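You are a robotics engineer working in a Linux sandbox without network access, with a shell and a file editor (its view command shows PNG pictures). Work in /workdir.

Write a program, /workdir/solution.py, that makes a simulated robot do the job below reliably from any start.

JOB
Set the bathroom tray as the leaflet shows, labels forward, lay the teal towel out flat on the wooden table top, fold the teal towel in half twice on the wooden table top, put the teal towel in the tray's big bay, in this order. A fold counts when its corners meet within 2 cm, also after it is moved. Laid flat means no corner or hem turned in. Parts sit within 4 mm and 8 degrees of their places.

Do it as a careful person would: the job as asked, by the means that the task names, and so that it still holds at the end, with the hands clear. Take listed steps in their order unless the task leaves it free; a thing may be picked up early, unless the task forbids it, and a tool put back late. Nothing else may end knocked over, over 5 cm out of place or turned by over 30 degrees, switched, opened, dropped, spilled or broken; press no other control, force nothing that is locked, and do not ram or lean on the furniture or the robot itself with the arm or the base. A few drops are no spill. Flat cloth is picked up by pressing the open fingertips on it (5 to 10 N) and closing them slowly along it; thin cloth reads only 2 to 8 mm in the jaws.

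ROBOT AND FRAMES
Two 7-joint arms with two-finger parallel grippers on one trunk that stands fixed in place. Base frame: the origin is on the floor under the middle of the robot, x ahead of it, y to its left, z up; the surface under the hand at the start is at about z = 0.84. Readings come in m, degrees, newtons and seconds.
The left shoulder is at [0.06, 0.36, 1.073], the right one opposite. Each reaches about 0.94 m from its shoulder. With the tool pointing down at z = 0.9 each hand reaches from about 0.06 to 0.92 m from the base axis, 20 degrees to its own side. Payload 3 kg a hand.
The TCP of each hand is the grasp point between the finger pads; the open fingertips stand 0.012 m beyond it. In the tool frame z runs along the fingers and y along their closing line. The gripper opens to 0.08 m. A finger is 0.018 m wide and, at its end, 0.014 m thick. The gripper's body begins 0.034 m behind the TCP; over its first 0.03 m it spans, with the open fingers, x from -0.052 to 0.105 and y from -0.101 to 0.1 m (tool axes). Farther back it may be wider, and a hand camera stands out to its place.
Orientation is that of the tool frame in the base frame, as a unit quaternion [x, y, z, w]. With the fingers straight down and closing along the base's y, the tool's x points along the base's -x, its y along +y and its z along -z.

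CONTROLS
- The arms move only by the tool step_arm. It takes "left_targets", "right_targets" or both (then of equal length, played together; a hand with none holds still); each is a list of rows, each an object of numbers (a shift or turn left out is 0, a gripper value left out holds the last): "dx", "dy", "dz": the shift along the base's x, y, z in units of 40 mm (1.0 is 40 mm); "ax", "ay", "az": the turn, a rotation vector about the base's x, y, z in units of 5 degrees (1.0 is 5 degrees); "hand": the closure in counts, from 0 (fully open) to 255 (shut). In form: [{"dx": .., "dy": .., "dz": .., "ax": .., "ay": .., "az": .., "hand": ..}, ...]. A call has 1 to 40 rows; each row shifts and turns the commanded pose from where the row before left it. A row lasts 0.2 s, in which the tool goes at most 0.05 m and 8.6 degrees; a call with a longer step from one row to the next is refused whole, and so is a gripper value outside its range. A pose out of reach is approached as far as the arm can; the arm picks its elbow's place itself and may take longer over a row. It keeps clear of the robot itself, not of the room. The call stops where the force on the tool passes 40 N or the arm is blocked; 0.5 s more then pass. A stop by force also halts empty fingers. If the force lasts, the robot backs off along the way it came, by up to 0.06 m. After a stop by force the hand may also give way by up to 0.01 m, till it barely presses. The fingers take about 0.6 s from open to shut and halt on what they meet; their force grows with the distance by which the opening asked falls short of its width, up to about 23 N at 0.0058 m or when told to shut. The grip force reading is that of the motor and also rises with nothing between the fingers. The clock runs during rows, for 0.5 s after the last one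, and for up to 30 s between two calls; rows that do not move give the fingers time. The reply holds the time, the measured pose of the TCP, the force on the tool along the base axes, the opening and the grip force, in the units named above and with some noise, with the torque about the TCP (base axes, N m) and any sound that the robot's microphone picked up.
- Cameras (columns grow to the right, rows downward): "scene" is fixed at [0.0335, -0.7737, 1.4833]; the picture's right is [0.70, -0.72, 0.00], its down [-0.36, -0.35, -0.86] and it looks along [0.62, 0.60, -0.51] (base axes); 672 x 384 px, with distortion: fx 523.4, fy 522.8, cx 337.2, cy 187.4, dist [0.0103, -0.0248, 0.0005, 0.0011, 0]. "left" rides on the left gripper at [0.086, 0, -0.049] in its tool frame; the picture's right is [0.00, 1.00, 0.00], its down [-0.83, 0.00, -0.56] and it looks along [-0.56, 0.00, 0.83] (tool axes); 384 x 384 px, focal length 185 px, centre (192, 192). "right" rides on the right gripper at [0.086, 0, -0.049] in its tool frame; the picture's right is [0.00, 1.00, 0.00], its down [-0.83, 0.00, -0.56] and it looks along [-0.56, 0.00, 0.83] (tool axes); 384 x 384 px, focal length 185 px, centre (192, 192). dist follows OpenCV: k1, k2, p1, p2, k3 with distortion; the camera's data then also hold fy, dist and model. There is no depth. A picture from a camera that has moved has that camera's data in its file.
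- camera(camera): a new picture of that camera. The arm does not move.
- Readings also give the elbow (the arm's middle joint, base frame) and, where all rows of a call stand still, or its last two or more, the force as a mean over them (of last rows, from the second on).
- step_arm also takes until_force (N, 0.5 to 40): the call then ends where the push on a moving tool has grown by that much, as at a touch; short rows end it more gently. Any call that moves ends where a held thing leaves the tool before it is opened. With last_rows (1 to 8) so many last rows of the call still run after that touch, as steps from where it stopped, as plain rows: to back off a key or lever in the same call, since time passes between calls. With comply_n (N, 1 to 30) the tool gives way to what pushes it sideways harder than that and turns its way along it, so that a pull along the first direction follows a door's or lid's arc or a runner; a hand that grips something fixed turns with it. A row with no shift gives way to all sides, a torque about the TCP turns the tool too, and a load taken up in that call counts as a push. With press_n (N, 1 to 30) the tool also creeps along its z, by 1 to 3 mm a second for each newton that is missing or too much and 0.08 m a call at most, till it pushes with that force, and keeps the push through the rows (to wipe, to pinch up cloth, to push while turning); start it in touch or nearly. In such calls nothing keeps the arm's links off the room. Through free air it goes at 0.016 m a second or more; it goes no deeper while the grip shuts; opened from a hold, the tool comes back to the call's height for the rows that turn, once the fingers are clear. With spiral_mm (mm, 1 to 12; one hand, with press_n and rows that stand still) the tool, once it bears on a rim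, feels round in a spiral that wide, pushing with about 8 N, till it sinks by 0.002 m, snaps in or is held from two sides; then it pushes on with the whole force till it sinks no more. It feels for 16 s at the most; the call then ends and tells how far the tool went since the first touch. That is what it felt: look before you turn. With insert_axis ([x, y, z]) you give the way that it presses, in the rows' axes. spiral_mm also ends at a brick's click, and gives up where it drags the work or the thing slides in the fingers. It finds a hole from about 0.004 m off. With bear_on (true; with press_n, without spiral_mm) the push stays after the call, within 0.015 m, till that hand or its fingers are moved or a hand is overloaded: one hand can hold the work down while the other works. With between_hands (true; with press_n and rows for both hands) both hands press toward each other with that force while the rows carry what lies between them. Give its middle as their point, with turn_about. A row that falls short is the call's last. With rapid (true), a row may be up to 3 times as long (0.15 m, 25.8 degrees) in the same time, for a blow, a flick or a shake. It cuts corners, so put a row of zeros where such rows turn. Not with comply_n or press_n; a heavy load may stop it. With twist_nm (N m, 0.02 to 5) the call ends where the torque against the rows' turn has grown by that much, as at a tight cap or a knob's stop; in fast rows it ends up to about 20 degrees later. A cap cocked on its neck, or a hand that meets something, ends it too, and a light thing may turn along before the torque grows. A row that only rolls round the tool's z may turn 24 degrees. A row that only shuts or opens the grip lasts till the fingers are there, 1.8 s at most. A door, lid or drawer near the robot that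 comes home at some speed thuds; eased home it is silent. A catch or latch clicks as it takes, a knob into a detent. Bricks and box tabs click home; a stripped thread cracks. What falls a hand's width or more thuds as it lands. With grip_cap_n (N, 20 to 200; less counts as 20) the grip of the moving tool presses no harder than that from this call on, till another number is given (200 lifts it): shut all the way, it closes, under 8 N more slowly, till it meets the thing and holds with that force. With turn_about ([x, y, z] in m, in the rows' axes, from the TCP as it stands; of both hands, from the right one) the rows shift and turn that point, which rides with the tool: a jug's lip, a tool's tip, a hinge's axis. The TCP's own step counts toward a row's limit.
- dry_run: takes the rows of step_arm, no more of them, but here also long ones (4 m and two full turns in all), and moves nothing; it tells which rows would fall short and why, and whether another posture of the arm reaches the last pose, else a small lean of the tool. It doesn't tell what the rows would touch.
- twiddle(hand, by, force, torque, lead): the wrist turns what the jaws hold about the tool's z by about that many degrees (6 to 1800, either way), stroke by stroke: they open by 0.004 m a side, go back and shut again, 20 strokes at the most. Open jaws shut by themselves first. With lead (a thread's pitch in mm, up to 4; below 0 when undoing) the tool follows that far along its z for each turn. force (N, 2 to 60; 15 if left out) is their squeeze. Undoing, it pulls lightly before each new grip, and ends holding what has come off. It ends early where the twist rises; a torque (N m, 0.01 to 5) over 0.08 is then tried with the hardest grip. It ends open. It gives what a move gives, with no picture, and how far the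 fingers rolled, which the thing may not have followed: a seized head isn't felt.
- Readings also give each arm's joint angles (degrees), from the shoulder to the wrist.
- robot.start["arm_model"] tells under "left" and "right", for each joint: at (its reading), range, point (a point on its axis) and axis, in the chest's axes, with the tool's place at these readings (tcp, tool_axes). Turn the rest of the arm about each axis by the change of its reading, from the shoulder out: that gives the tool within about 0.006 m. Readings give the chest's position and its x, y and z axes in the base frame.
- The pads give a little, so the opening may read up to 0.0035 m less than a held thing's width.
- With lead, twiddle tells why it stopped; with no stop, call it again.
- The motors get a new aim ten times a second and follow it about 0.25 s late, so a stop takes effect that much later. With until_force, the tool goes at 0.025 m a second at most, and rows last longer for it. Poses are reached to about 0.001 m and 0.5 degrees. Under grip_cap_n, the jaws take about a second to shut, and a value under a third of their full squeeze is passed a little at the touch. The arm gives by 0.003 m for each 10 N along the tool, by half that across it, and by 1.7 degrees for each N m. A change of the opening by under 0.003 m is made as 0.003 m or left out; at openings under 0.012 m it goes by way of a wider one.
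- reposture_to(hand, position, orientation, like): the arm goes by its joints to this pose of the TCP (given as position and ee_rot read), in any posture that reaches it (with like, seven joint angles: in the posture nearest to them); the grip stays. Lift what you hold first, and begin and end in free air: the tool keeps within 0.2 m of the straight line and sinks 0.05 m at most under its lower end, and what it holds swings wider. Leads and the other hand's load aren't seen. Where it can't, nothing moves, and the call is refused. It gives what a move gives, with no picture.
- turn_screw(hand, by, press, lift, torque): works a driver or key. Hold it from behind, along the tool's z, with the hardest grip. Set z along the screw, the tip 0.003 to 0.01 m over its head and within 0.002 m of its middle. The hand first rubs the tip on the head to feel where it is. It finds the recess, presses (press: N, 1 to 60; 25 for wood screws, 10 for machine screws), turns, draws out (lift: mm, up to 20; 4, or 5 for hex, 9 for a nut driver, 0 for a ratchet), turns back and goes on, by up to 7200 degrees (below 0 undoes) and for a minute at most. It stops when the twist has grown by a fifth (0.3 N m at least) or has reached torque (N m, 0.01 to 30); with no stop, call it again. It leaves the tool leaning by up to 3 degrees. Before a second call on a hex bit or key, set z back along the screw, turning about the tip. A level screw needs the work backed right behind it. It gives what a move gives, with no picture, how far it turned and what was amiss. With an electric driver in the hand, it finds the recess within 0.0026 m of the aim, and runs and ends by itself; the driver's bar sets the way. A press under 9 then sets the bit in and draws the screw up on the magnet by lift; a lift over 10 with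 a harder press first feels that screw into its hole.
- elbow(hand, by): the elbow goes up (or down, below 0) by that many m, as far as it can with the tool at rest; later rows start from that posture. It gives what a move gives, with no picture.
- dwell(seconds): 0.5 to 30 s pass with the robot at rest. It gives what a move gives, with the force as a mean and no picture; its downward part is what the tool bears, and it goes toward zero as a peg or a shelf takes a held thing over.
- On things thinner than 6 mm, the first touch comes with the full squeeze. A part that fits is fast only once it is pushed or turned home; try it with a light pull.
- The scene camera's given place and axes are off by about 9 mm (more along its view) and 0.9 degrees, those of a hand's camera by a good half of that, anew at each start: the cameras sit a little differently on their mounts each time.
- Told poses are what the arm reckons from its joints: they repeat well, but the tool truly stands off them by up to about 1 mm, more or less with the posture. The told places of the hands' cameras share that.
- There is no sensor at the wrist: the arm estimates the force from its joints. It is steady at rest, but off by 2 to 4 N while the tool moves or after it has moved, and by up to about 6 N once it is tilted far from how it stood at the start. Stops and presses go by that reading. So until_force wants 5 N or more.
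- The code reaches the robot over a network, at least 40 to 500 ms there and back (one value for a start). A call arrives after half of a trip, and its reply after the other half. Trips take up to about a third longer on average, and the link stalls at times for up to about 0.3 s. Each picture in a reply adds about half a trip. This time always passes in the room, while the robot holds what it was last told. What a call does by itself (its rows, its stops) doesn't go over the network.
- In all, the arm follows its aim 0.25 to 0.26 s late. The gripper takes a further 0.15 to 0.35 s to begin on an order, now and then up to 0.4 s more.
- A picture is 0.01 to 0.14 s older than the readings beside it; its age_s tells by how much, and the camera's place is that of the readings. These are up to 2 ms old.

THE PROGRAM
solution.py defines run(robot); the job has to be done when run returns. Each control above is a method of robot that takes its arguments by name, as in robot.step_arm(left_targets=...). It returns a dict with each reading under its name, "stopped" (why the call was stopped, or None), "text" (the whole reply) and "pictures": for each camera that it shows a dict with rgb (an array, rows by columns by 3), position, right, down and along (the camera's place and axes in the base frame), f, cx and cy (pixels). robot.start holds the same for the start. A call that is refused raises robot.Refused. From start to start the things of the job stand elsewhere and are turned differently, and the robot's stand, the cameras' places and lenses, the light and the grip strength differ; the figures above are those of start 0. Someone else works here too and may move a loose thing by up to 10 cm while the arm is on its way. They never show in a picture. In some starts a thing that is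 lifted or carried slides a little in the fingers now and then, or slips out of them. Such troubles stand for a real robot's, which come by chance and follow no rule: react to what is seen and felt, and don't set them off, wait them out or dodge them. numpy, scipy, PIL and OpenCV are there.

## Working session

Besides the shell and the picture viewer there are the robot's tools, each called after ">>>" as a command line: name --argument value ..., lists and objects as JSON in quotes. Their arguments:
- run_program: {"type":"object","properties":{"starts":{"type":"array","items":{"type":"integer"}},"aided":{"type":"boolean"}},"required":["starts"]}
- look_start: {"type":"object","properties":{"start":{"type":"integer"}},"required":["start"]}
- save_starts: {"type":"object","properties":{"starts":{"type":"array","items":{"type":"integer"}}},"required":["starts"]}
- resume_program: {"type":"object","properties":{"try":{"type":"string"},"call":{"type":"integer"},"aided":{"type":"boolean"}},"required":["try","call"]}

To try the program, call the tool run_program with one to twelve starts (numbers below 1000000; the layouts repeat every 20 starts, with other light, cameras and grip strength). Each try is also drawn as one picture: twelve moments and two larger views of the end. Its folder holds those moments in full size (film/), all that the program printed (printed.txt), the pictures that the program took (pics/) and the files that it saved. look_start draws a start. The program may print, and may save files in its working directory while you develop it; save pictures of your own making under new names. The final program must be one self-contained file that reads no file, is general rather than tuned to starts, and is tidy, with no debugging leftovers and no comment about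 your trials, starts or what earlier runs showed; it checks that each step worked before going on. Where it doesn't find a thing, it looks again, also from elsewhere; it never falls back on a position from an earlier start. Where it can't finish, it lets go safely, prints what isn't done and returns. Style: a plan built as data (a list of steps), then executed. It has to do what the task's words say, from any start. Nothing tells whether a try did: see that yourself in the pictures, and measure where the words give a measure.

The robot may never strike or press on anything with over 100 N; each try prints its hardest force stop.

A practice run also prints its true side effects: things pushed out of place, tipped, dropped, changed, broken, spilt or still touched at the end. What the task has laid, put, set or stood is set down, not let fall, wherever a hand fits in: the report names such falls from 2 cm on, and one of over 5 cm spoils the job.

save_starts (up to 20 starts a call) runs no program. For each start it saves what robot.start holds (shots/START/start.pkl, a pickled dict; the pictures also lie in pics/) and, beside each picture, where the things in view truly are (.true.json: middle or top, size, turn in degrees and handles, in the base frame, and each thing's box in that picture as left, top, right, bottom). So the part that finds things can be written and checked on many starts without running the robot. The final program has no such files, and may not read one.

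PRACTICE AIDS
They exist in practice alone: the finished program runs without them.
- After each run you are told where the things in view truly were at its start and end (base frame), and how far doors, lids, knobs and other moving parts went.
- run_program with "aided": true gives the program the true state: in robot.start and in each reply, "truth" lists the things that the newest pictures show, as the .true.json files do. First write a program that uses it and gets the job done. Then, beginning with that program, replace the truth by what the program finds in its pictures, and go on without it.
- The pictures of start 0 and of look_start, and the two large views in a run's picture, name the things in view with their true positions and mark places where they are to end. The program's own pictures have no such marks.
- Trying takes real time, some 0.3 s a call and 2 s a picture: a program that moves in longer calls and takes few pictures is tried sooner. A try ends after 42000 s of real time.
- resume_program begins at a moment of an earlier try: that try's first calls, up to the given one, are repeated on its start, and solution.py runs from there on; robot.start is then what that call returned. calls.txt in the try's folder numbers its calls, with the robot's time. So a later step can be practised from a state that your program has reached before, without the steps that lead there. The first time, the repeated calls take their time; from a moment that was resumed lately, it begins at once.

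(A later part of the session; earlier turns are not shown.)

```bash
cd /workdir; cat dev/towel.py
```

```text
# The towel when it lies flat, folded once, folded twice and in the bay.
FLAT = Shape(TOWEL_LENGTH, TOWEL_WIDTH, 0.004, 0.022)
STRIP = Shape(0.415, 0.143, 0.011, 0.013)
PACKET = Shape(0.203, 0.146, 0.016, 0.014)
STOWED = Shape(0.2, 0.147, 0.02, 0.022)
SHOULDER_ROOM = 0.28
# The inner layer gains on the outer one in the second fold, so the first fold leaves it this much short.
LAYER_LEAD = 0.009
# The ways of the hands: how far along, and how high over the table.
DRAG_ARC = ((0.04, 0.395), (0.13, 0.375), (0.20, 0.335), (0.28, 0.27), (0.33, 0.21))
LAY_ARC = ((0.01, 0.285), (0.055, 0.262), (0.125, 0.225), (0.195, 0.165), (0.25, 0.09), (0.28, 0.027))
# The same, by shares of the whole way.
FIRST_FOLD_ARC = ((0.1, 0.06), (0.45, 0.135), (0.6, 0.13), (0.9, 0.06), (1.0, 0.03))
SECOND_FOLD_ARC = ((0.08, 0.06), (0.42, 0.17), (0.6, 0.165), (0.9, 0.08), (1.0, 0.045))
# The ways with the folded towel: how far toward its fold, and how high.
LIFT_ARC = ((0.01, 0.06), (0.03, 0.1), (0.1, 0.18), (0.13, 0.26))
STOW_ARC = ((0.22, 0.25), (0.22, 0.18), (0.15, 0.16), (0.1, 0.11), (0.06, 0.055), (0.04, 0.034), (0.0, 0.032))
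# It is drawn this far past the bay's middle, and swings this far in behind the hand.
STOW_LEAD, STOW_SWING = 0.008, 0.01


@dataclass(frozen=True)
class Bite:
    """How the fingers take so many layers of the towel at a hem."""
    depth: float  # of the inner finger from the hem
    gap: float  # of the outer finger from the hem
    step: float  # how much higher the inner finger stands
    skim: int  # for how many eighths of its stroke the outer finger stays down on the table
    press: float
    thinnest: float  # the least opening at which they hold all the layers


ONE_LAYER = Bite(0.038, 0.012, 0.0, 0, 8.0, 0.0022)
TWO_LAYERS = Bite(0.047, 0.007, 0.007, 4, 11.0, 0.0068)
FOUR_LAYERS = Bite(0.07, 0.004, 0.0178, 3, 18.0, 0.0115)


@dataclass
class Pinch:
    """Where the open fingers are pressed on the cloth, which may lie higher by the doubt. A ploughing pinch keeps its inner finger still."""
    pose: np.ndarray
    opening: float
    plough: np.ndarray = None
    bite: Bite = ONE_LAYER
    doubt: float = 0.0

    def rows(self):
        """The rows in which the fingers come to bear and shut, with the lower one skimming the table till it has reached the cloth."""
        steps = 4 if self.plough is None else 8
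        stroke, slope, rows = self.opening / steps, abs(tool_axes(self.pose)[2, 1]), [{}] * (1 + round(self.doubt / 0.002))
        for k in range(1, steps + 1):
            shift = np.array([0.0, 0.0, -slope / 2]) if self.plough is None else self.plough / 2 - (0.0, 0.0, slope * (k <= self.bite.skim))
            rows.append(Arms.row(self.pose, shifted(self.pose, *(shift * stroke))) | {"hand": counts(self.opening - k * stroke)})
        return [*rows, {}, {}]


@dataclass
class Grasp:
    """How both hands take the towel: their pinches and the corners by which these are aimed."""
    pinches: dict
    tips: dict
    twist: float = 0.0  # of the left hand against the line between the tips
    short: bool = False  # whether that line is a short hem


def on_table(p, opening):
    """The pose at which the open fingertips stand about this place, the lower one just over the table."""
    across, closing, along = tool_axes(p).T
    depth = FINGERTIP * abs(along[2]) + 0.009 * abs(across[2]) + (opening / 2 + 0.01) * abs(closing[2])
    return shifted(p, *(-FINGERTIP * along[:2]), TABLE + 0.0032 + depth - p[2])


def corner_pinch(hand, corner, sense, yaw, lean=0.0):
    """A pinch across the hem that runs ahead of the corner (sense 1) or behind it (-1), at about this yaw."""
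    along = corner.ahead if sense > 0 else corner.behind
    narrow = np.clip(corner.ahead @ corner.behind, 0.0, 0.5)
    xy = corner.xy + (0.026 + 0.02 * narrow) * along + 0.013 * sense * left_of(along)
    p = pose(xy, TABLE + 0.02, yaw + wrap(heading(along) - yaw, 180.0), lean * along)
    for _ in range(12):
        if np.linalg.norm((backed(in_reach(hand, p), 0.207)[:3] - SHOULDER[other_than(hand)])[:2]) < SHOULDER_ROOM:
            p[4:] -= along * np.sign(along[0])
    return Pinch(on_table(in_reach(hand, p), 0.047), 0.047)


def top_pinch(hand, xy, yaw):
    """A pinch with both fingers on the cloth, which takes only its top layer."""
    return Pinch(on_table(in_reach(hand, pose(xy, TABLE + 0.02, yaw)), 0.04), 0.04, doubt=0.02)


def hem_pinch(hand, hem, inward, yaw, bite):
    """A pinch with one finger on the table outside the hem and the other on top of the layers."""
    opening = bite.depth + bite.gap
    tilt = math.degrees(math.asin(bite.step / (opening + 0.014)))
    p = on_table(in_reach(hand, pose(hem + inward * (bite.depth - bite.gap) / 2, TABLE + 0.02, yaw, inward * tilt)), opening)
    closing = tool_axes(p)[:, 1]
    return Pinch(p, opening, closing * np.sign(closing[:2] @ inward), bite)


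def hem_grasp(left, right, sense, short):
    """The grasp on the corners of a hem. The left hand pinches across the long hem, which it holds to the end, if it can do so upright."""
    direction, twist = heading(right.xy - left.xy), 90.0 * short
    pinches = {"left": corner_pinch("left", left, -sense if short else sense, direction + twist),
               "right": corner_pinch("right", right, -sense, direction + 180.0, 18.0 * short)}
    if short and abs(tool_axes(pinches["left"].pose)[2, 1]) > 0.1:
        pinches["left"], twist = corner_pinch("left", left, sense, direction, 18.0), 0.0
    return Grasp(pinches, {"left": left.xy, "right": right.xy}, twist, short)


def top_grasp(cloth, left, right):
    """The grasp on the top layer just inside any two tips."""
    direction = heading(right.xy - left.xy)
    return Grasp({"left": top_pinch("left", cloth.spot_near(left.xy), direction),
                  "right": top_pinch("right", cloth.spot_near(right.xy), direction + 180.0)}, {})


def arc(hand, start, end, shape):
    """Poses from one to the other at the heights of the shape."""
    return [in_reach(hand, pose(p, TABLE + z, p[3], p[4:])) for p, z in ((start + (end - start) * t, z) for t, z in shape)]


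class TowelFolder:
    """Lays the towel out beside the tray, with its long side across the robot, folds it and puts it in the bay."""

    def __init__(self, arms, eyes, setter):
        self.arms, self.eyes, self.setter = arms, eyes, setter
        self.front = None
        self.view = None
        self.twists = {}
        self.misses = self.tows = 0

    # Seeing

    @property
    def side(self):
        """The y of the tray's side that faces the towel."""
        return placed(solid((TRAY_OUTLINE, 0.0)), self.setter.tray)[:, 1].min()

    def cloth(self, shape=FLAT):
        """The towel in the newest view from above, taken to be as high as this shape."""
        x = self.setter.tray[0]
        return Cloth(self.view, Chart((x - 0.3, self.side - 0.75), (x + 0.28, self.side + 0.22), 0.0015), TABLE + shape.height)

    def look(self, over=None):
        """Clears the hands and looks down on the towel, from other places too till all of it is in sight."""
        x, self.view = self.setter.tray[0], None
        over = np.array([x + 0.06, self.side - 0.24]) if over is None else over
        for _ in range(3):
            self.rise()
            at = (min(over[0] + 0.044, x + 0.17), over[1])
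            self.arms.travel({"left": REST["left"], "right": in_reach("right", pose(at, 1.16, 0.0, LOOK_DOWN))}, opening=0.08, rest=1)
            self.view = self.eyes.look("right")
            cloth = self.cloth()
            if cloth.is_whole:
                break
            over = np.array([cloth.outline[:, 0].max() - 0.07, cloth.middle[1]])
        if self.front is None:
            self.front = cloth.table_front()

    def close_look(self, hand, xy, radius):
        return Cloth(self.eyes.look(hand), Chart(xy - radius - 0.06, xy + radius + 0.06, 0.001), TABLE + FLAT.height)

    def is_over_table(self, xy):
        return self.front + 0.008 < xy[0] < self.front + 0.35 and xy[1] < self.side - 0.015

    def tips(self, shape):
        """The towel's corners: near left, near right, far right and far left."""
        return np.array([corner.xy for corner in self.cloth(shape).quad()])

    def lies(self, shape):
        return self.view is not None and self.cloth(shape).has_shape(shape) and all(map(self.is_over_table, self.tips(shape)))

    def lies_flat(self):
        """Whether the towel lies flat, and where the hands can get at its corners to fold it."""
        if not self.lies(FLAT):
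            return False
        near_left, near_right, _, far_left = self.tips(FLAT)
        return (np.linalg.norm(far_left - SHOULDER["left"][:2]) < 0.94 and far_left[1] < self.side - 0.025
                and abs(heading(near_right - near_left) + 90.0) < 20.0)

    def lies_stowed(self):
        if self.view is None:
            return False
        bay, cloth = placed(solid((BAY_OUTLINE, 0.0)), self.setter.tray)[:, :2], self.cloth(STOWED)
        return cloth.has_shape(STOWED) and min(depth_inside(bay, xy) for xy in cloth.outline) > -0.009

    def off_tray(self, pinch):
        """The pose of the pinch, shifted if its fingers would graze the tray's side."""
        across, closing, _ = np.abs(tool_axes(pinch.pose)[1])
        over = pinch.pose[1] + closing * (pinch.opening / 2 + 0.024) + across * 0.011 - self.side
        return shifted(pinch.pose, dy=-over) if 0.0 < over < 0.02 else pinch.pose

    def has_room(self, hand, pinch):
        """Whether the hand can get to this pinch without meeting the table, the tray or the leaflet behind the towel."""
        p, table = self.off_tray(pinch), block((self.front + 0.5, self.side, TABLE - 0.1, 0.0), (1.0, 2.0, 0.1))
        leaflet = block((self.front + 0.53, self.side - 0.385, TABLE, 0.0), (0.2, 0.44, 0.11))
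        return (p[0] > self.front + 0.015 and np.linalg.norm(p[4:]) < 36.0 and reachable(hand, p) and pose_clearance(p, HAND_BODY, [table]) > 0.003
                and pose_clearance(p, hand_points(pinch.opening), [leaflet, *self.setter.blocks()]) > 0.002)

    # Handling

    def rise(self, hands=HANDS):
        low = {hand: self.arms.pose(hand) for hand in hands if self.arms.pose(hand)[2] < 0.99}
        if low:
            self.arms.move({hand: in_reach(hand, shifted(p, max(0.3 - p[0], 0.0), 0.0, 1.02 - p[2])) for hand, p in low.items()})

    def hover(self, pinches):
        """Brings the open hands over their pinches."""
        ways = {hand: [in_reach(hand, shifted(pinch.pose, dz=z)) for z in (0.17, 0.06)] for hand, pinch in pinches.items()}
        self.arms.travel(ways, opening=next(iter(pinches.values())).opening, rest=1)
        for hand, way in ways.items():
            self.arms.check(hand, way[-1])

    def aim(self, pinches, tips):
        """Hovers, and shifts each pinch by as much as its corner turns out to lie elsewhere."""
        self.hover(pinches)
        for hand, tip in tips.items():
            pinches[hand].pose[:2] += self.close_look(hand, tip, 0.015).tip_offset(tip)

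    def take_end(self, tip, hem, inward, bite):
        """The right hand pinches all layers of the folded towel near this tip, with one finger just outside the outermost."""
        pinch = hem_pinch("right", hem, inward, wrap(heading(inward) + 90.0, 180.0), bite)
        self.hover({"right": pinch})
        cloth = self.close_look("right", hem, 0.04)
        cloth.tip_offset(tip)
        shift = inward * cloth.hem_offset(hem, inward)
        pinch.pose[:2] += shift
        self.pinch({"right": pinch})
        return hem + shift

    def pinch(self, pinches):
        """Presses the fingertips on the cloth and closes them slowly."""
        bite = next(iter(pinches.values())).bite
        starts = {hand: backed(self.off_tray(pinch), pinch.doubt) for hand, pinch in pinches.items()}
        self.arms.move({hand: [shifted(start, dz=0.025), start] for hand, start in starts.items()}, step=0.025)
        try:
            self.arms.play({hand: pinch.rows() for hand, pinch in pinches.items()}, press_n=bite.press)
        except Setback:
            # A pleat that slips between the closing fingers ends the call early.
            self.arms.grip(pinches, (0.0, 0.0))
        self.check_held(pinches, bite.thinnest)

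    def check_held(self, hands, thinnest):
        for hand in hands:
            if not thinnest <= self.arms.width(hand) <= 0.03:
                raise Setback(f"the {hand} hand does not hold the towel as it should")

    def carry(self, ways, bite=ONE_LAYER, step=0.03):
        """Moves the hands with the towel, which thins a little in the fingers as it hangs."""
        for _ in range(3):
            self.arms.move(ways, step=step)
            self.check_held(ways, 0.8 * bite.thinnest)
            misses = np.max([[self.arms.miss(hand, p)[0] for p in way] for hand, way in ways.items()], 0)
            if misses[-1] <= 0.015:
                return
            for hand in ways:
                self.arms.call("elbow", hand=hand, by=0.1)
            ways = {hand: way[np.argmin(misses):] for hand, way in ways.items()}
        raise Setback("the hands fell short with the towel")

    def span(self, xy, z, direction, length, inward=0.0, back=0.0):
        """The poses in which the hands hold a hem that runs from the left one, at xy, in this direction."""
        along = towards(direction)
        return tuple(in_reach(hand, pose(xy + along * length * (hand == "right"), z, direction + self.twists[hand],
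                                         SIDE[hand] * inward * along - (back, 0.0))) for hand in HANDS)

    def carry_hem(self, spans, step=0.03):
        self.carry(dict(zip(HANDS, zip(*spans))), step=step)

    def hem_in_hand(self):
        """The direction and the distance from the left hand to the right one."""
        reach = (self.arms.pose("right") - self.arms.pose("left"))[:2]
        return heading(reach), np.linalg.norm(reach)

    # Laying flat

    def grasps(self, by_hems):
        """The grasps that the hands have room for: those on hems first, if they are wanted, then those on any two tips far apart."""
        cloth = self.cloth()
        is_open = cloth.area > 0.7 * TOWEL_LENGTH * TOWEL_WIDTH
        pairs = [(flaw, *order) for flaw, first, second in cloth.tip_pairs() for order in ((first, second, 1), (second, first, -1))
                 if self.is_over_table(first.xy) and self.is_over_table(second.xy)]
        hems, others = [], []
        for flaw, left, right, sense in pairs:
            direction, chord = heading(right.xy - left.xy), np.linalg.norm(right.xy - left.xy)
            short = chord < TOWEL_WIDTH + 0.025
            if by_hems and flaw < 3.9 and chord > 0.235 and -140.0 < direction < 10.0 and (short or is_open):
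                hems.append(hem_grasp(left, right, sense, short))
            if chord > 0.29 and abs(direction + 90.0) < 45.0:
                others.append((flaw / 2 + abs(chord - 0.405) / 0.02, len(others), top_grasp(cloth, left, right)))
        return (grasp for grasp in (*hems, *(other[-1] for other in sorted(others))) if all(map(self.has_room, HANDS, grasp.pinches.values())))

    def take(self, grasp):
        for hand in HANDS:
            self.arms.straighten(hand, ELBOW_OUT)
        self.twists = {"left": grasp.twist, "right": 180.0}
        self.aim(grasp.pinches, grasp.tips)
        self.pinch(grasp.pinches)

    def take_corner(self, expected):
        """The right hand looks for a corner near this place and pinches it, while the left one keeps its hold."""
        for radius in (0.09, 0.11, 0.13):
            try:
                self.arms.travel({"right": pose(expected - (0.0, 0.09), 1.05, 45.0)}, opening=0.08, rest=1)
                for corner in self.close_look("right", expected, radius).corners():
                    pinch = corner_pinch("right", corner, 1, 0.0)
                    if np.linalg.norm(corner.xy - expected) < radius and self.has_room("right", pinch):
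                        self.aim({"right": pinch}, {"right": corner.xy})
                        return self.pinch({"right": pinch})
            except Setback:
                self.arms.grip(["right"], 0.05)
                self.arms.move({"right": shifted(self.arms.pose("right"), dz=0.06)})
        raise Setback("the towel's far corner could not be taken")

    def drag_open(self):
        """With a short hem in the hands: draws the towel out toward the robot and gives the right hand its far left corner."""
        gathered = 0.022 * (self.twists["left"] != 0.0)
        y = self.side - 0.07 - gathered
        far = min(self.front + 0.36, SHOULDER["left"][0] + math.sqrt(0.88 ** 2 - (y - SHOULDER["left"][1]) ** 2))
        length = TOWEL_WIDTH - 0.057 - gathered / 3

        def at(back, z, direction=-88.0):
            return self.span(np.array([far - back, y]), TABLE + z, direction, length, 15.0)

        direction, held = self.hem_in_hand()
        lifted = self.span(self.arms.pose("left")[:2] + 0.03 * left_of(towards(direction)), 1.0, direction, held, 18.0)
        self.carry_hem([lifted, at(0.12, 0.44, -75.0), at(0.03, 0.44, -85.0)], step=0.04)
        self.carry_hem([at(0.0, 0.43)], step=0.008)
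        backs, heights = np.transpose(DRAG_ARC)
        last = far - max(self.front + 0.03, 0.315)
        brush = [at(back, np.interp(back, backs, heights)) for back in (*backs[backs < last - 0.01], last)]
        self.carry_hem([*brush, at(last, 0.05)])
        self.arms.grip(["right"], 0.05)
        self.arms.move({"left": pose((max(far - 0.41, 0.2), y + 0.02), TABLE + 0.025, self.arms.pose("left")[3], (0.0, -15.0)),
                        "right": shifted(self.arms.pose("right"), 0.02, -0.02, 0.06)})
        self.take_corner(np.array([far - 0.09, y + 0.03 + gathered]))
        self.twists = {"left": self.twists["left"] - 90.0, "right": 0.0}

    def hang_and_lay(self):
        """With a long hem in the hands: hangs the towel over the table's front, draws the hem taut and lays it away."""
        left, right = self.arms.pose("left"), self.arms.pose("right")
        direction, held = self.hem_in_hand()
        hang = np.array([self.front + 0.008, self.side - 0.058])
        back = float(np.clip((0.335 - hang[0]) * 350, 0.0, 22.0))
        if direction > -45.0:
            yaw, ahead = self.twists["right"], shifted(left, max(0.28 - left[0], 0.0), 0.0, 0.02)
            lift = [(left, pose(right[:2] - (0.0, 0.03), 0.98, yaw - 10.0)), (ahead, pose(ahead[:2] + min(held, 0.28) * towards(-45.0), 1.05, yaw - 45.0))]
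        else:
            lift = [self.span(np.array([max(left[0] - 0.03, 0.35), left[1]]), 1.0, max(direction, -90.0), min(held, 0.33))]
        turning = self.span(np.array([max(hang[0], 0.36), hang[1]]), 1.18, -70.0, min(held, 0.29))
        self.carry_hem([*lift, turning, self.span(hang, 1.18, -90.0, min(held, 0.30), back=back)], step=0.045)
        self.arms.touch({"right": self.span(hang, 1.18, -90.0, 0.38, back=back)[1]}, 7, step=0.01)
        length = self.hem_in_hand()[1] - 0.008
        self.carry_hem([self.span(hang + (x, 0.0), TABLE + z, -90.0, length, back=back * max(1.0 - x / 0.15, 0.0)) for x, z in LAY_ARC])
        self.arms.grip(HANDS, 0.05)

    def tow(self):
        """Where no two tips can be taken: draws the towel along the table by one, so that it falls open another way."""
        cloth = self.cloth()
        tips = sorted((corner.xy for corner in cloth.corners()), key=lambda xy: xy[1] - xy[0] / 2)
        spots = [cloth.spot_near((np.clip(x, self.front + 0.04, self.front + 0.32), y)) for x, y in (*tips, cloth.middle)]
        pinches = [pinch for xy in spots if self.has_room("right", pinch := top_pinch("right", xy, 90.0))]
        if not pinches:
            raise Setback("the towel lies where it cannot be taken")
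        pinch, self.tows = {"right": pinches[self.tows % len(pinches)]}, self.tows + 1
        self.hover(pinch)
        self.pinch(pinch)
        self.trail("right")

    def trail(self, hand):
        """Lifts the tip that the hand holds, trails the towel across the table from it and lets go."""
        here = self.arms.pose(hand)
        ends = [(0.16, 0.03), (0.14, 0.46)] if hand == "right" else [(0.3, 0.22), (0.05, 0.05)]
        start, end = (pose((self.front + x, self.side - y), 0.0, here[3]) for x, y in ends)
        way = arc(hand, start, end, ((0.0, 0.44), (0.35, 0.36), (0.75, 0.2), (1.0, 0.03)))
        self.arms.move({hand: [shifted(here, max(0.3 - here[0], 0.0), 0.0, 0.03), *way]}, step=0.03)
        self.arms.grip([hand], 0.05)

    def lay_flat(self):
        """Lifts the towel and lays it out till it is flat; after misses in a row it is taken in other ways."""
        for _ in range(6):
            if self.view is None:
                self.look()
            if self.lies_flat():
                self.tows = 0
                return
            grasp = next(self.grasps(by_hems=self.misses % 4 < 2), None) if self.misses % 4 < 3 else None
            self.misses += 1
            if grasp:
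                self.take(grasp)
                if grasp.short:
                    self.drag_open()
                self.hang_and_lay()
            else:
                self.tow()
            self.misses = 0
            self.look()

    # Folding

    def fold_once(self):
        """Both hands take the near corners over to the far ones."""
        near_left, near_right, far_right, far_left = self.tips(FLAT)
        along, far_along = unit(near_right - near_left), unit(far_right - far_left)
        tips = {"left": near_left, "right": near_right}
        pinches = {hand: hem_pinch(hand, tip + SIDE[hand] * 0.05 * along, left_of(along), heading(along) + 180.0 * (hand == "right"), ONE_LAYER)
                   for hand, tip in tips.items()}
        self.aim(pinches, tips)
        self.pinch(pinches)
        middle = (far_left + far_right) / 2 + LAYER_LEAD * far_along - 0.034 * left_of(far_along)
        length, ways = self.hem_in_hand()[1], {}
        for hand in HANDS:
            start = self.arms.pose(hand)
            end = middle - SIDE[hand] * (far_along * length / 2 + LAYER_LEAD / 2 * left_of(far_along))
            ways[hand] = arc(hand, start, pose(end, 0.0, start[3]), FIRST_FOLD_ARC)
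        self.carry(ways)
        self.arms.grip(HANDS, 0.05)
        self.look(middle)

    def fold_twice(self):
        """The right hand takes the strip's left end over to its right end."""
        near_left, _, far_right, far_left = self.tips(STRIP)
        along = unit(far_right - far_left)
        self.take_end(far_left, far_left + 0.05 * unit(near_left - far_left), along, TWO_LAYERS)
        start = self.arms.pose("right")
        end = pose(far_right - 0.047 * (along + left_of(along)), 0.0, start[3])
        self.carry({"right": arc("right", start, end, SECOND_FOLD_ARC)}, TWO_LAYERS)
        self.arms.grip(["right"], 0.06)
        self.look(end[:2] - 0.04 * along)

    def stow(self):
        """Lifts the folded towel by its open end and draws it over the tray's rim into the bay, which pulls all its layers taut."""
        near_left, near_right, far_right, far_left = tips = self.tips(PACKET)
        inward, across = unit(near_left + far_left - near_right - far_right), unit(near_right - far_right)
        hems, cloth = [far_right + distance * across for distance in (0.052, 0.06, 0.07)], self.cloth(PACKET)
        hem = next((xy for xy in hems if cloth.is_bare(xy - 0.022 * inward, 0.012)), hems[-1])
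        hem = self.take_end(far_right, hem, inward, FOUR_LAYERS)
        start, bay = self.arms.pose("right"), self.setter.on_tray((*BAY_OUTLINE.mean(0), TRAY_FLOOR, 180.0))
        turn = wrap(bay[3] - heading(inward))
        end = bay[:2] + turned(hem + (FOUR_LAYERS.depth - STOW_LEAD) * inward + STOW_SWING * across - tips.mean(0), turn)
        lift = [pose(start[:2] + back * inward, TABLE + z, start[3]) for back, z in LIFT_ARC]
        lay = [pose(end + back * towards(bay[3]), bay[2] + z, start[3] + turn) for back, z in STOW_ARC]
        self.carry({"right": lift[:1]}, FOUR_LAYERS)
        self.carry({"right": lift[1:] + lay[:1]}, FOUR_LAYERS)
        self.carry({"right": lay[1:]}, FOUR_LAYERS, step=0.015)
        self.release(-towards(bay[3]))
        self.look(bay[:2])

    def release(self, outward):
        """Opens the right hand toward the hem that it holds, so that the inner finger does not brush the top layer back."""
        here = self.arms.pose("right")
        row = Arms.row(here, shifted(here, *(0.006 * outward)))
        self.arms.play({"right": [row | {"hand": counts(opening)} for opening in (0.025, 0.035, 0.045, 0.05, 0.05, 0.05)]})

    def let_go(self):
        """After a setback: sets down on the table what the hands still hold of the towel, and looks at it."""
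        holding = [hand for hand in HANDS if 0.0015 < self.arms.width(hand) < 0.025]
        if any(self.arms.pose(hand)[2] > TABLE + 0.07 or self.arms.pose(hand)[0] < self.front for hand in holding):
            hand, other = holding[-1], other_than(holding[-1])
            self.arms.grip([other], 0.05)
            self.rise([other])
            self.setter.go(other, REST[other], 0.05)
            self.trail(hand)
        self.arms.grip(HANDS, 0.06)
        self.look()
```

```bash
cd /workdir; cat dev/tray.py | head -330
```

```text
REST = {"left": pose((0.34, 0.50), 1.18, -10.0), "right": pose((0.34, -0.50), 1.18, 10.0)}
LOOK_DOWN = (-34.0, 0.0)
# From where each camera looks at the tray: the TCP's place in the tray's frame, its height and its yaw.
TRAY_VIEWS = {"left": (((-0.04, 0.0), 1.08, 0.0), ((0.0, 0.03), 1.10, -100.0), ((0.03, -0.06), 1.10, -185.0)),
              "right": (((-0.03, -0.05), 1.09, 10.0), ((0.02, -0.06), 1.10, 130.0), ((-0.05, 0.05), 1.04, 80.0))}
# The yaws and heights from which the left camera faces the two edges of a label that is turned forward.
LABEL_VIEWS = ((65.0, 1.0), (-60.0, 1.08))
CARRY_GAP = 0.013
ASKEW_DOUBT = 0.12
RIGHTING_PITCHES = (0, 20, -20, 45, -45, -60, 68)
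# The places of a three-cornered lattice round a seat, the nearest first.
NUDGES = np.array(sorted((a * towards(0.0) + b * towards(60.0) for a in range(-3, 4) for b in range(-3, 4)), key=np.linalg.norm)[1:37])


class Eyes:
    """Takes pictures with the hands' cameras and keeps what is known of the errors of their mounts."""

    def __init__(self, arms):
        self.arms = arms
        self.mounts = {}

    def look(self, hand):
        picture = self.arms.call("camera", camera=hand)["pictures"][hand]
        return View(picture, self.arms.now[hand + "_position"], self.arms.axes(hand), self.arms.width(hand),
                    self.mounts.get(hand, np.zeros(6)))


@dataclass
class Hold:
    """A pose in which a hand holds a part, with the room that it takes and the loose parts that are in its way."""
    pose: np.ndarray
    sweep: np.ndarray
    blockers: list
    cost: float

    @property
    def burden(self):
        return self.cost + 3.0 * len(self.blockers)


@dataclass
class Transfer:
    """How a hand takes a part at one place and sets it down at another."""
    hand: str
    part: Part
    goal: np.ndarray
    take: Hold
    put: Hold
    cost: float
    slides: bool = False

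    @property
    def blockers(self):
        return [part for part in PARTS if part in self.take.blockers + self.put.blockers]


def backed(p, distance=None):
    """The pose, drawn back along the fingers; by default till they are clear of what they held."""
    if distance is None:
        distance = 0.04 if np.linalg.norm(p[4:]) > 10.0 else 0.075
    return shifted(p, *(-tool_axes(p)[:, 2] * distance))


def leaned_with(hand, p, place):
    """The pose of a hand that holds an upright part, when the part lies askew at this place instead."""
    turn = leaning(place[4:])
    return pose_of(place[:3] + turn @ (p[:3] - place[:3]), turn @ tool_axes(p), easy_yaw(hand, place, p[3]))


def part_block(part, place):
    if is_askew(place):
        frame = np.r_[place[:3], heading(place[4:])]
        corners = local(np.vstack(part.solids(place)), frame)
        low, size = corners.min(0), np.ptp(corners, axis=0)
        return block((*placed(np.array([low + size * (0.5, 0.5, 0.0)]), frame)[0], frame[3]), size, 0.005)
    return block(place, part.size, 0.005 if part.kind == "bar" else part.size[0] / 2)


class TraySetter:
    """Finds the tray and the parts, and sets each part into its seat."""

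    def __init__(self, arms, eyes):
        self.arms, self.eyes = arms, eyes
        self.tray = self.first_tray = None
        self.places = {}
        self.unsure = set()
        self.busy = "right"
        self.way_back = []
        self.checked = False

    # What is where

    def on_tray(self, place):
        return np.r_[placed(np.array([place[:3]], float), self.tray)[0], place[3] + self.tray[3]]

    def seat(self, part):
        return self.on_tray(part.seat)

    def is_on_strip(self, place):
        return local(place[:3], self.tray)[0, 1] > 0.06

    def ground(self, xy):
        return TABLE + TRAY_FLOOR * (depth_inside(TRAY_OUTLINE, local(np.r_[xy[:2], 0.0], self.tray)[0]) > 0.0)

    def floor_under(self, part, xy):
        return self.seat(part)[2] if np.linalg.norm(xy[:2] - self.seat(part)[:2]) < 0.012 else self.ground(xy)

    def knows_all(self):
        return len(self.places) == len(PARTS)

    def is_seated(self, part, closely=False):
        """Whether the part sits as the job asks; or closely, with room left for errors of sight."""
        if is_askew(self.places[part]):
            return False
        error = self.places[part] - self.seat(part)
        turn = {"bottle": wrap(error[3]), "bar": wrap(error[3], 180.0)}.get(part.kind, 0.0)
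        if closely:
            return np.linalg.norm(error[:3]) < (0.003 if part is SOAP else 0.0045) and abs(turn) <= 4.5
        return np.linalg.norm(error[:3]) < (0.004 if part is SOAP else 0.0055) and abs(turn) <= 7.0

    def blocks(self, without=(), tray=True):
        if self.tray is None:
            return []
        blocks = [block((*placed(np.array([at]), self.first_tray)[0], self.first_tray[3]), size, rounding)
                  for at, size, rounding in KEEP_OUT]
        blocks += [block(self.on_tray((*at, 0.0)), size) for at, size in TRAY_BLOCKS if tray]
        return blocks + [part_block(part, place) for part, place in self.places.items() if part not in without]

    def hidden(self, views, part, place=None):
        """For each view, the pixels of the other parts that may hide this one or be taken for it."""
        def matters(view, other, there):
            if place is None or other.colour == part.colour:
                return True
            nearer = np.linalg.norm((there - view.origin[[0, 1, 2, 2]])[:2]) < np.linalg.norm(place[:2] - view.origin[:2])
            return there[2] > place[2] + 0.002 or nearer and there[2] + other.height > place[2] + 0.4 * part.height + 0.015

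        return [view.mask(*(corners for other, there in self.places.items() if other is not part and matters(view, other, there)
                            for corners in other.solids(there))) for view in views]

    def fits(self, views, part, places, window):
        """For each rough place: the part's likeness there, the sharpness of its edges, its fitted place and what hides it."""
        for place in places:
            place = np.r_[place[:2], self.floor_under(part, place), place[3]]
            hidden = self.hidden(views, part, place)
            place, sharpness = fit_part(views, part, place, hidden, window)
            yield likeness(views, part, place, hidden), sharpness, place, hidden

    def adopt(self, views, part, fits, turn=None):
        """Takes the best fit for the part's place, if it is good enough. A label that is not seen keeps the given turn."""
        fits = [fit for fit in fits if fit[0] > 0.4 and fit[0] + fit[1] > 1.35]
        if not fits:
            return False
        place, hidden = max(fits, key=lambda fit: fit[0] + fit[1])[2:]
        if is_askew(place) and part.kind != "bar":
            place[3] = heading(place[4:])
        elif part.kind == "bottle":
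            facing, seen = label_heading(views, part, place, hidden)
            place[3] = facing if seen or turn is None else turn
            for hole in map(self.seat, (ORANGE, GREEN, PINK)):
                if np.linalg.norm(place[:2] - hole[:2]) < 0.008:
                    place[:2] = hole[:2]
        self.places[part] = place
        return True

    def locate(self, views, part, near, window=0.003):
        """Looks for the part within a window round this place; tells whether it was found."""
        return self.adopt(views, part, self.fits(views, part, [near], window), near[3])

    def search(self, views, part, last):
        """Looks for the part all over and where it last was, and askew too if it may have fallen; tells whether it was found."""
        chart, hidden = Chart(self.tray[:2] + (-0.19, -0.42), self.tray[:2] + (0.26, 0.2), 0.002), self.hidden(views, part)
        fits = list(self.fits(views, part, spot_part(views, part, chart, TABLE + 0.003, hidden), 0.012))
        if last is not None:
            fits += self.fits(views, part, [last], 0.003)
        if last is not None or all(like < 0.6 for like, *_ in fits):
            for place in spot_askew(views, part, chart, hidden):
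                place, sharpness = fit_askew(views, part, place, hidden)
                if np.linalg.norm(place[4:]) > 12.0 or place[2] - self.floor_under(part, place) > 0.012:
                    fits.append((likeness(views, part, place, hidden), sharpness - ASKEW_DOUBT, place, hidden))
        return self.adopt(views, part, fits)

    def confirm(self, hand, part):
        """Looks for the part at its known place, from where the hand is. A hand that leans far has no view of it, and goes by touch."""
        lean = np.linalg.norm(self.arms.pose(hand)[4:])
        return lean > 30.0 or self.locate([self.eyes.look(hand)], part, self.places[part], 0.012 if lean < 15.0 else 0.003)

    # Moving about

    def use(self, hand):
        """Gets the other hand out of the way."""
        self.rest(other_than(hand))
        self.busy = hand

    def rest(self, hand):
        if self.arms.miss(hand, REST[hand])[0] > 0.01:
            self.go(hand, REST[hand], 0.08)
        self.arms.straighten(hand, ELBOW_UP)

    def park(self):
        for hand in (self.busy, other_than(self.busy)):
            self.rest(hand)

    def go(self, hand, goal, opening):
        way = route(hand, self.arms.pose(hand), goal, hand_points(max(opening, self.arms.width(hand))), self.blocks())
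        if way is None:
            raise Setback(f"the {hand} hand has no free way")
        self.arms.travel({hand: way}, opening=opening, rest=1)
        self.arms.check(hand, goal)

    def view_tray(self, hand):
        """Pictures of the tray from several sides; they give its place and the error of this camera's mount."""
        self.use(hand)
        views, known = [], self.tray
        if hand == "left":
            for xy in ((0.50, 0.06), (0.50, -0.15), (0.50, 0.27)):
                self.go(hand, in_reach(hand, pose(xy if self.tray is None else self.tray[:2] - (0.0, 0.05), 1.17, 0.0, LOOK_DOWN)), 0.08)
                views = [self.eyes.look(hand)]
                tray = spot_tray(views[0])
                if tray is not None:
                    break
            else:
                raise Setback("the tray was not found")
            self.tray = tray
            self.first_tray = tray if self.first_tray is None else self.first_tray
        for xy, z, yaw in TRAY_VIEWS[hand]:
            at = self.on_tray((*xy, 0.0, yaw))
            self.go(hand, in_reach(hand, pose(at, z, at[3])), 0.08)
            views.append(self.eyes.look(hand))
        if hand in self.eyes.mounts:
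            tray = fit_tray(views, self.tray)[0]
            moved = np.linalg.norm((tray - known)[:2]) > 0.002 or abs(tray[3] - known[3]) > 0.8
            self.tray = tray if moved else known
            return views
        tray, mount, met = fit_tray(views, self.tray, np.zeros(6))
        if met < 0.6:
            raise Setback("the tray's holes were not made out")
        self.tray, self.eyes.mounts[hand] = tray, mount
        if np.linalg.norm(tray[:2] - self.first_tray[:2]) < 0.02:
            self.first_tray = tray
        return views

    def survey(self):
        """Finds the tray and all the parts; those that stood on the tray are first sought where it has taken them."""
        before = self.tray
        views, known = self.view_tray("left"), self.places
        for place in known.values():
            on_tray = local(place[:3], before)[0]
            if depth_inside(TRAY_OUTLINE, on_tray) > 0.0:
                place[:4] = self.on_tray((*on_tray, place[3] - before[3]))
        covered = [part for part, top in ((DISH, SOAP), (MUG, COVER)) if top in known and self.is_seated(top)]
        self.places = {part: known[part] for part in covered}
        try:
            for part in PARTS:
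                if part in known and part not in (*covered, *self.unsure) and self.locate(views, part, known[part]):
                    # A label on the strip has been read from nearer by; from here only a large turn tells.
                    if part.kind == "bottle" and self.is_on_strip(known[part]) and abs(wrap(self.places[part][3] - known[part][3])) < 9.0:
                        self.places[part][3] = known[part][3]
            for part in PARTS:
                if part not in self.places and not self.search(views, part, known.get(part)):
                    raise Setback(f"the {part.name} was not found")
        finally:
            self.places = known | self.places
        self.unsure = {part for part, place in self.places.items() if is_askew(place)}

    # Planning

    def holds(self, hand, part, place, pitch, offsets, on_top=False):
        """The holds on the part at this place, by their yaw against its turn; on its top, the fingers are shut."""
        under = [other for other, there in self.places.items() if np.linalg.norm(there[:2] - place[:2]) < 0.01]
        loose = [other for other in self.places if other not in (part, *under) and not self.is_on_strip(self.places[other])]
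        fixed = self.blocks((part, *loose, *under), tray=not self.is_on_strip(place) or pitch != 0 or is_askew(place))
        points, found = hand_points(0.0) if on_top else hand_points(part.held, part.opening), {}
        z = place[2] + (part.top + FINGERTIP if on_top else part.grip)
        for offset in offsets:
            yaw = easy_yaw(hand, place, place[3] + offset)
            p = pose(place[:2] - 0.004 * int(pitch / 41) * towards(yaw), z, yaw, pitch * towards(yaw))
            if is_askew(place):
                p = leaned_with(hand, p, place)
            way = [p, (p + backed(p)) / 2, backed(p), shifted(p, dz=0.034)]
            if np.linalg.norm(p[4:]) > 72.0 or not all(reachable(hand, q) for q in way):
                continue
            sweep = np.vstack([q[:3] + points @ tool_axes(q).T for q in way])
            if sweep[:, 2].min() < self.ground(p) + 0.001:
                continue
            rooms = {other: clearance(sweep, [part_block(other, self.places[other])]) for other in loose}
            blockers = [other for other in loose if rooms[other] < 0.004]
            room = min([clearance(sweep, fixed)] + [rooms[other] for other in loose if other not in blockers])
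            if room >= 0.003:
                bend, turn = wrist_angles(hand, p)
                strain = abs(turn + 45.0) / 400 + max(abs(turn + 45.0) - 135.0, 0.0) / 20 + max(24.0 - bend, 0.0) / 12
                lean = np.linalg.norm(p[4:]) / 60 + 4.0 * abs(tool_axes(p)[2, 1])
                found[offset] = Hold(p, sweep, blockers, 4e4 * max(0.012 - room, 0.0) ** 2 + strain + lean)
        return found

    def plan(self, part, goal, hands, pitches=(0,), any_turn=False):
        """The best transfer of the part to the goal, or None."""
        place, options = self.places[part], []
        for (rank, hand), pitch in itertools.product(enumerate(hands), pitches):
            takes = self.holds(hand, part, place, pitch, part.offsets(15))
            puts = self.holds(hand, part, goal, pitch, part.offsets(15) if takes else ())
            for (offset, take), (other, put) in itertools.product(takes.items(), puts.items()):
                turn = put.pose[3] - take.pose[3]
                cost = take.cost + put.cost + 1.0 * rank + 3.0 * len({*take.blockers, *put.blockers})
                cost += (abs(turn) + abs(take.pose[3] - self.arms.pose(hand)[3])) / 300
                if part.kind == "bottle":
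                    cost += abs(abs(wrap(offset - 180)) - 45) / 120 + abs(wrap(other - offset)) / 10
                if any_turn or part.kind != "bottle" or other == offset:
                    options.append(Transfer(hand, part, goal if is_askew(place) else np.r_[goal[:3], place[3] + turn], take, put, cost))
        return min(options, key=lambda option: option.cost, default=None)

    def onward(self, part):
        """The transfer that takes the part toward its seat.

        The scale leaves no room over the far holes: a bottle goes into the near hole first, and on with the hand leaning."""
        if part.kind != "bottle":
            return self.plan(part, self.seat(part), ("right", "left"))
        place, near_hole = self.places[part], self.seat(PINK)
        pitches = (0, 25, 35, 40, 45, 50) if self.is_on_strip(place) else (0,)
        if self.is_on_strip(place) and abs(wrap(place[3] - near_hole[3])) < 20.0:
            transfer = self.plan(part, self.seat(part), HANDS, pitches)
            if transfer:
                return transfer
        if any(other is not part and np.linalg.norm(there[:2] - near_hole[:2]) < 0.01 for other, there in self.places.items()):
            raise Setback(f"the {part.name} cannot be brought to its hole any more")
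        return self.plan(part, near_hole, HANDS, pitches, any_turn=True)

    def aside(self, part, needs=()):
        """A transfer of the part to a spot in or beside the bay where it is clear of the first need, and of the others if it can be."""
```

```bash
cd /workdir; cat dev/tray.py | tail -n +331; ls runs/054_start812
```

```text
        others = [part_block(other, there) for other, there in self.places.items() if other is not part]
        spots = []
        for x, y in itertools.product(np.linspace(-0.09, 0.09, 7), (-0.19, *np.linspace(-0.10, 0.01, 5))):
            spot = self.on_tray((x, y, TRAY_FLOOR * (y > -0.15), part.seat[3]))
            rooms = [min(clearance(hold.sweep, [part_block(part, spot)]) for hold in (need.take, need.put)) for need in needs]
            elbow_room = clearance(placed(solid((part.outline, 0.01), (part.outline / 3, 0.01)), spot), others)
            if all(room >= 0.012 for room in rooms[:1]) and elbow_room >= 0.008:
                cost = 2.0 * sum(room < 0.012 for room in rooms) + 2.5 * (y < -0.15) - 80 * elbow_room
                spots.append((cost + 4 * np.linalg.norm(spot[:2] - self.places[part][:2]), x, y, spot))
        hands = sorted(HANDS, key=lambda hand: hand != self.busy)
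        pitches, count = (RIGHTING_PITCHES, 10) if is_askew(self.places[part]) else ((0,), 6)
        options = [(cost + transfer.cost, k, transfer) for k, (cost, _, _, spot) in enumerate(sorted(spots)[:count])
                   if (transfer := self.plan(part, spot, hands, pitches, any_turn=True))]
        return min(options)[2] if options else None

    def lay_out(self, part):
        """A transfer of a tall part that has tipped to the open table, where it lies with room to be stood up, or None."""
        others, options = self.blocks([part]), []
        for x, angle in itertools.product((-0.05, 0.0, 0.05) if part.is_tall else (), (0.0, 180.0)):
            foot = np.r_[(x, -0.205) + part.height / 2 * towards(angle), part.size[0] / 2, angle]
            goal = np.r_[self.on_tray(foot), 90.0 * towards(self.tray[3] + angle)]
            if clearance(np.vstack(part.solids(goal)), others) >= 0.012:
                options.append(self.plan(part, goal, HANDS, (-90, -70, 70, 90), any_turn=True))
        return min(filter(None, options), key=lambda option: option.cost, default=None)

    def slide(self, part):
        """A slide under shut fingertips that frees a flat or tipped part from beside a wall, or None."""
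        place, options, blocks = self.places[part], [], self.blocks([part])
        if part.is_tall and not is_askew(place):
            return None
        hand = min(HANDS, key=lambda hand: hand != self.busy)
        body = placed(solid(*((part.outline, z) for z in np.linspace(0.002, min(part.height, 0.075), 5))), place)
        rise = part.size[0] / 2 if part.is_tall else part.top - part.height / 2
        under_tips = np.r_[placed(np.array([[0.0, 0.0, part.height / 2]]), place)[0] + (0.0, 0.0, rise - part.top), place[3]]
        takes = self.holds(hand, part, under_tips, 0, range(0, 360, 30), on_top=True)
        for distance, angle in itertools.product((0.015, 0.03, 0.045), range(0, 360, 45)):
            shift = np.r_[distance * towards(self.tray[3] + angle), 0.0, 0.0]
            if clearance(body + shift[:3] / 2, blocks) < 0.001 or clearance(body + shift[:3], blocks) < 0.002:
                continue
            goal = np.r_[place[:4] + shift, place[4:]] if part.is_tall else np.r_[place[:2] + shift[:2], self.ground(place), place[3]]
            gain = min((grip.burden + 20 * distance for pitch in ((-90, 90) if part.is_tall else (0,))
                        for grip in self.holds(hand, part, goal, pitch, part.offsets(180 if part.is_tall else 45)).values()),
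                       default=30.0 - 100 * distance)
            for offset, put in self.holds(hand, part, under_tips + shift, 0, takes, on_top=True).items():
                options.append(Transfer(hand, part, goal, takes[offset], put, takes[offset].burden + put.burden + gain, slides=True))
        return min(options, key=lambda option: option.cost, default=None)

    def unblocked(self, transfer, later):
        """The transfer, or the one that first takes out of its way what is in it; None if that cannot be done."""
        for _ in range(3):
            if transfer is None or not transfer.blockers:
                return transfer
            blocker = transfer.blockers[0]
            transfer = self.aside(blocker, [transfer, *later]) or self.slide(blocker)
        return None

    def next_transfer(self, part):
        """What to move next so that the part gets into its seat: what has tipped, the part itself, or what is in the way."""
        tipped = [other for other in PARTS if is_askew(self.places[other])]
        later = [transfer for other in (DISH, SOAP)
                 if not (other in (part, *tipped) or self.is_seated(other)) and (transfer := self.onward(other))]
        part, means = (tipped[0], (self.aside, self.lay_out, self.slide)) if tipped else (part, (self.onward, self.aside, self.slide))
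        for plan in means:
            if transfer := self.unblocked(plan(part), later):
                return transfer
        raise Setback(f"no grip on the {part.name} was found")

    def way(self, transfer, take, put):
        """The poses by which the part, held at the first pose, comes to just over the second, or None."""
        part, place = transfer.part, self.places[transfer.part]
        start, over = (shifted(p, *(placed(np.array([[0.0, 0.0, part.sink * self.is_on_strip(at)]]), at)[0] - at[:3] + (0.0, 0.0, CARRY_GAP)))
                       for p, at in ((take, place), (put, transfer.goal)))
        if self.is_on_strip(place) and self.is_on_strip(transfer.goal):
            return [start, over]
        load = placed(solid(*((part.outline[::2], z) for z in (0.0, min(part.height, 0.07)))), place) - take[:3]
        stops = np.array([self.on_tray((x, y, 0.0, 0.0))[:2] for x in np.linspace(-0.135, 0.135, 7) for y in (0.08, 0.02, -0.045, -0.11)])
        points, blocks = np.vstack([hand_points(part.held), load @ tool_axes(take)]), self.blocks([part])
        if is_askew(place):
            load, blocks = None, [*blocks, block(self.on_tray((0.0, 0.0, -0.1, 0.0)), (2.0, 2.0, 0.1 + TRAY_FLOOR))]
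        way = route(transfer.hand, start, shifted(over, dz=0.004), points, blocks, load, stops)
        return way and [start, *way, over]

    # Doing

    def approach(self, wanted):
        """Brings a hand over what is to be moved next and makes sure of its place from there."""
        transfer, surveyed = self.next_transfer(wanted), False
        for _ in range(6):
            hand, part = transfer.hand, transfer.part
            if hand not in self.eyes.mounts:
                self.view_tray(hand)
            self.use(hand)
            self.go(hand, backed(transfer.take.pose), part.opening)
            if is_askew(self.places[part]):
                return transfer
            lost = not (self.confirm(hand, part) or surveyed)
            if lost:
                surveyed = True
                self.survey()
            before, transfer = transfer, self.next_transfer(wanted)
            change = transfer.take.pose - before.take.pose
            if not lost and (transfer.hand, transfer.part) == (hand, part) and np.linalg.norm(change[:3]) < 0.012 and np.abs(change[3:]).max() < 35:
                return transfer
        raise Setback(f"the place of the {wanted.name} stays in doubt")

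    def take(self, transfer):
        hand, part, at = transfer.hand, transfer.part, transfer.take.pose
        self.arms.move({hand: [backed(at, 0.04), backed(at, 0.028)]}, step=0.03)
        if self.arms.touch({hand: at}, 8):
            raise Setback(f"the fingers met something at the {part.name}")
        self.arms.grip([hand], [(part.opening + 2 * part.held) / 3, 0.0])
        if abs(self.arms.width(hand) - part.held) > 0.005:
            raise Setback(f"the {part.name} is not in the fingers")

    def carry(self, transfer):
        """Takes the part to just over its goal and returns the pose at which it will stand there."""
        hand, part, held_at = transfer.hand, transfer.part, self.arms.pose(transfer.hand)
        error = held_at - transfer.take.pose
        put = shifted(transfer.put.pose, *(error[:2] @ towards(held_at[3]) * towards(transfer.put.pose[3])), error[2])
        way = self.way(transfer, held_at, put)
        if way is None:
            raise Setback(f"the {part.name} has no free way")
        self.way_back = [held_at, *way]
        self.arms.move({hand: way}, step=0.03, rest=1)
        self.arms.check(hand, way[-1])
        return put

    def drag(self, transfer):
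        """Slides the part along under the shut fingertips."""
        hand, at = transfer.hand, transfer.take.pose
        self.arms.move({hand: shifted(at, dz=0.016)}, step=0.03, opening=0.0, rest=2)
        self.arms.touch({hand: shifted(at, dz=-0.005)}, 6)
        self.arms.move({hand: self.arms.pose(hand) + transfer.put.pose - at}, step=0.005, press_n=6)
        self.places[transfer.part] = transfer.goal
        self.arms.move({hand: backed(transfer.put.pose)}, step=0.03)
        self.arms.grip([hand], transfer.part.opening)

    def lower(self, hand, put, start):
        """Lowers the part from so high over the pose till it touches, and tells how high that was."""
        here = self.arms.pose(hand)
        self.arms.move({hand: [shifted(here, dz=put[2] + start - here[2]), shifted(put, dz=start)]}, step=0.012)
        self.arms.touch({hand: shifted(put, dz=-0.002)}, 6)
        return self.arms.pose(hand)[2] - put[2]

    def set_down(self, transfer, put):
        """Sets the part down. Where it meets the rim of its seat, it is tried a little to each side in turn."""
        hand, part = transfer.hand, transfer.part
        sink = part.sink * self.is_on_strip(transfer.goal)
        heights, nudges = [self.lower(hand, put, sink + CARRY_GAP)], iter(0.0014 * NUDGES if part is DISH else 0.0022 * NUDGES[:18])
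        start = heights[0] + 0.004 + sink * (sink < 0.015)
        while sink and min(heights) > 0.6 * sink and np.ptp(heights) < 0.6 * sink:
            nudge = next(nudges, None)
            if nudge is None:
                raise Setback(f"the {part.name} does not go into its place")
            heights.append(self.lower(hand, shifted(put, *nudge), start))
        if heights[-1] > heights[0]:
            self.lower(hand, put, start)
        self.arms.grip([hand], [part.held + 0.004, part.opening])
        self.places[part], self.way_back = transfer.goal, []
        self.arms.move({hand: backed(self.arms.pose(hand))}, step=0.03, rest=1)

    def inspect(self, hand, part):
        """Tells whether the part is found where it was set down."""
        place, views = self.places[part], []
        if part.kind != "bottle" or not self.is_on_strip(place):
            return self.confirm(hand, part)
        self.use("left")
        for yaw, z in sorted(LABEL_VIEWS, key=lambda view: abs(view[0] - self.arms.pose("left")[3])):
            yaw += self.tray[3]
            self.go("left", in_reach("left", pose(place[:2] - 0.05 * towards(yaw), z, yaw)), 0.08)
            views.append(self.eyes.look("left"))
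        return self.locate(views, part, place)

    def let_go(self):
        """After a setback: puts back what the hand still holds and draws the hand clear."""
        hand, way, self.way_back = self.busy, self.way_back, []
        if way and self.arms.width(hand) > 0.015:
            nearest = np.argmin([self.arms.miss(hand, p)[0] for p in way[1:]]) + 1
            self.arms.move({hand: way[nearest:0:-1]}, step=0.02)
            self.arms.touch({hand: way[0]}, 6)
        self.arms.grip([hand], min(max(self.arms.width(hand) + 0.012, 0.036), 0.08))
        if self.arms.pose(hand)[2] < 0.99:
            self.arms.move({hand: backed(self.arms.pose(hand))}, step=0.02, rest=1)

    def recover(self):
        self.let_go()
        self.survey()

    def set(self, part):
        """Sets the part into its seat."""
        for _ in range(8):
            if self.is_seated(part, closely=True):
                return
            transfer = self.approach(part)
            all_upright = not self.unsure
            self.unsure.add(transfer.part)
            if transfer.slides:
                self.drag(transfer)
            else:
                self.take(transfer)
                self.set_down(transfer, self.carry(transfer))
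            if all_upright and self.inspect(transfer.hand, transfer.part):
                self.unsure.clear()
            else:
                self.survey()

    def check(self, parts):
        """Looks the tray over, sets again what has left its seat and parks the hands."""
        self.survey()
        for part in parts:
            if not self.is_seated(part):
                self.set(part)
        if "right" not in self.eyes.mounts:
            self.view_tray("right")
        self.park()
        self.checked = all(map(self.is_seated, parts))
calls.txt
film
film.png
log.txt
p001.pkl
p002.pkl
p003.pkl
p004.pkl
p006.pkl
p007.pkl
p008.pkl
p009.pkl
p011.pkl
p012.pkl
p013.pkl
p014.pkl
p016.pkl
p017.pkl
p018.pkl
p019.pkl
pics
printed.txt
s05_fail.png
s10_fail.png
s15_fail.png
s20_fail.png
solution.py
```

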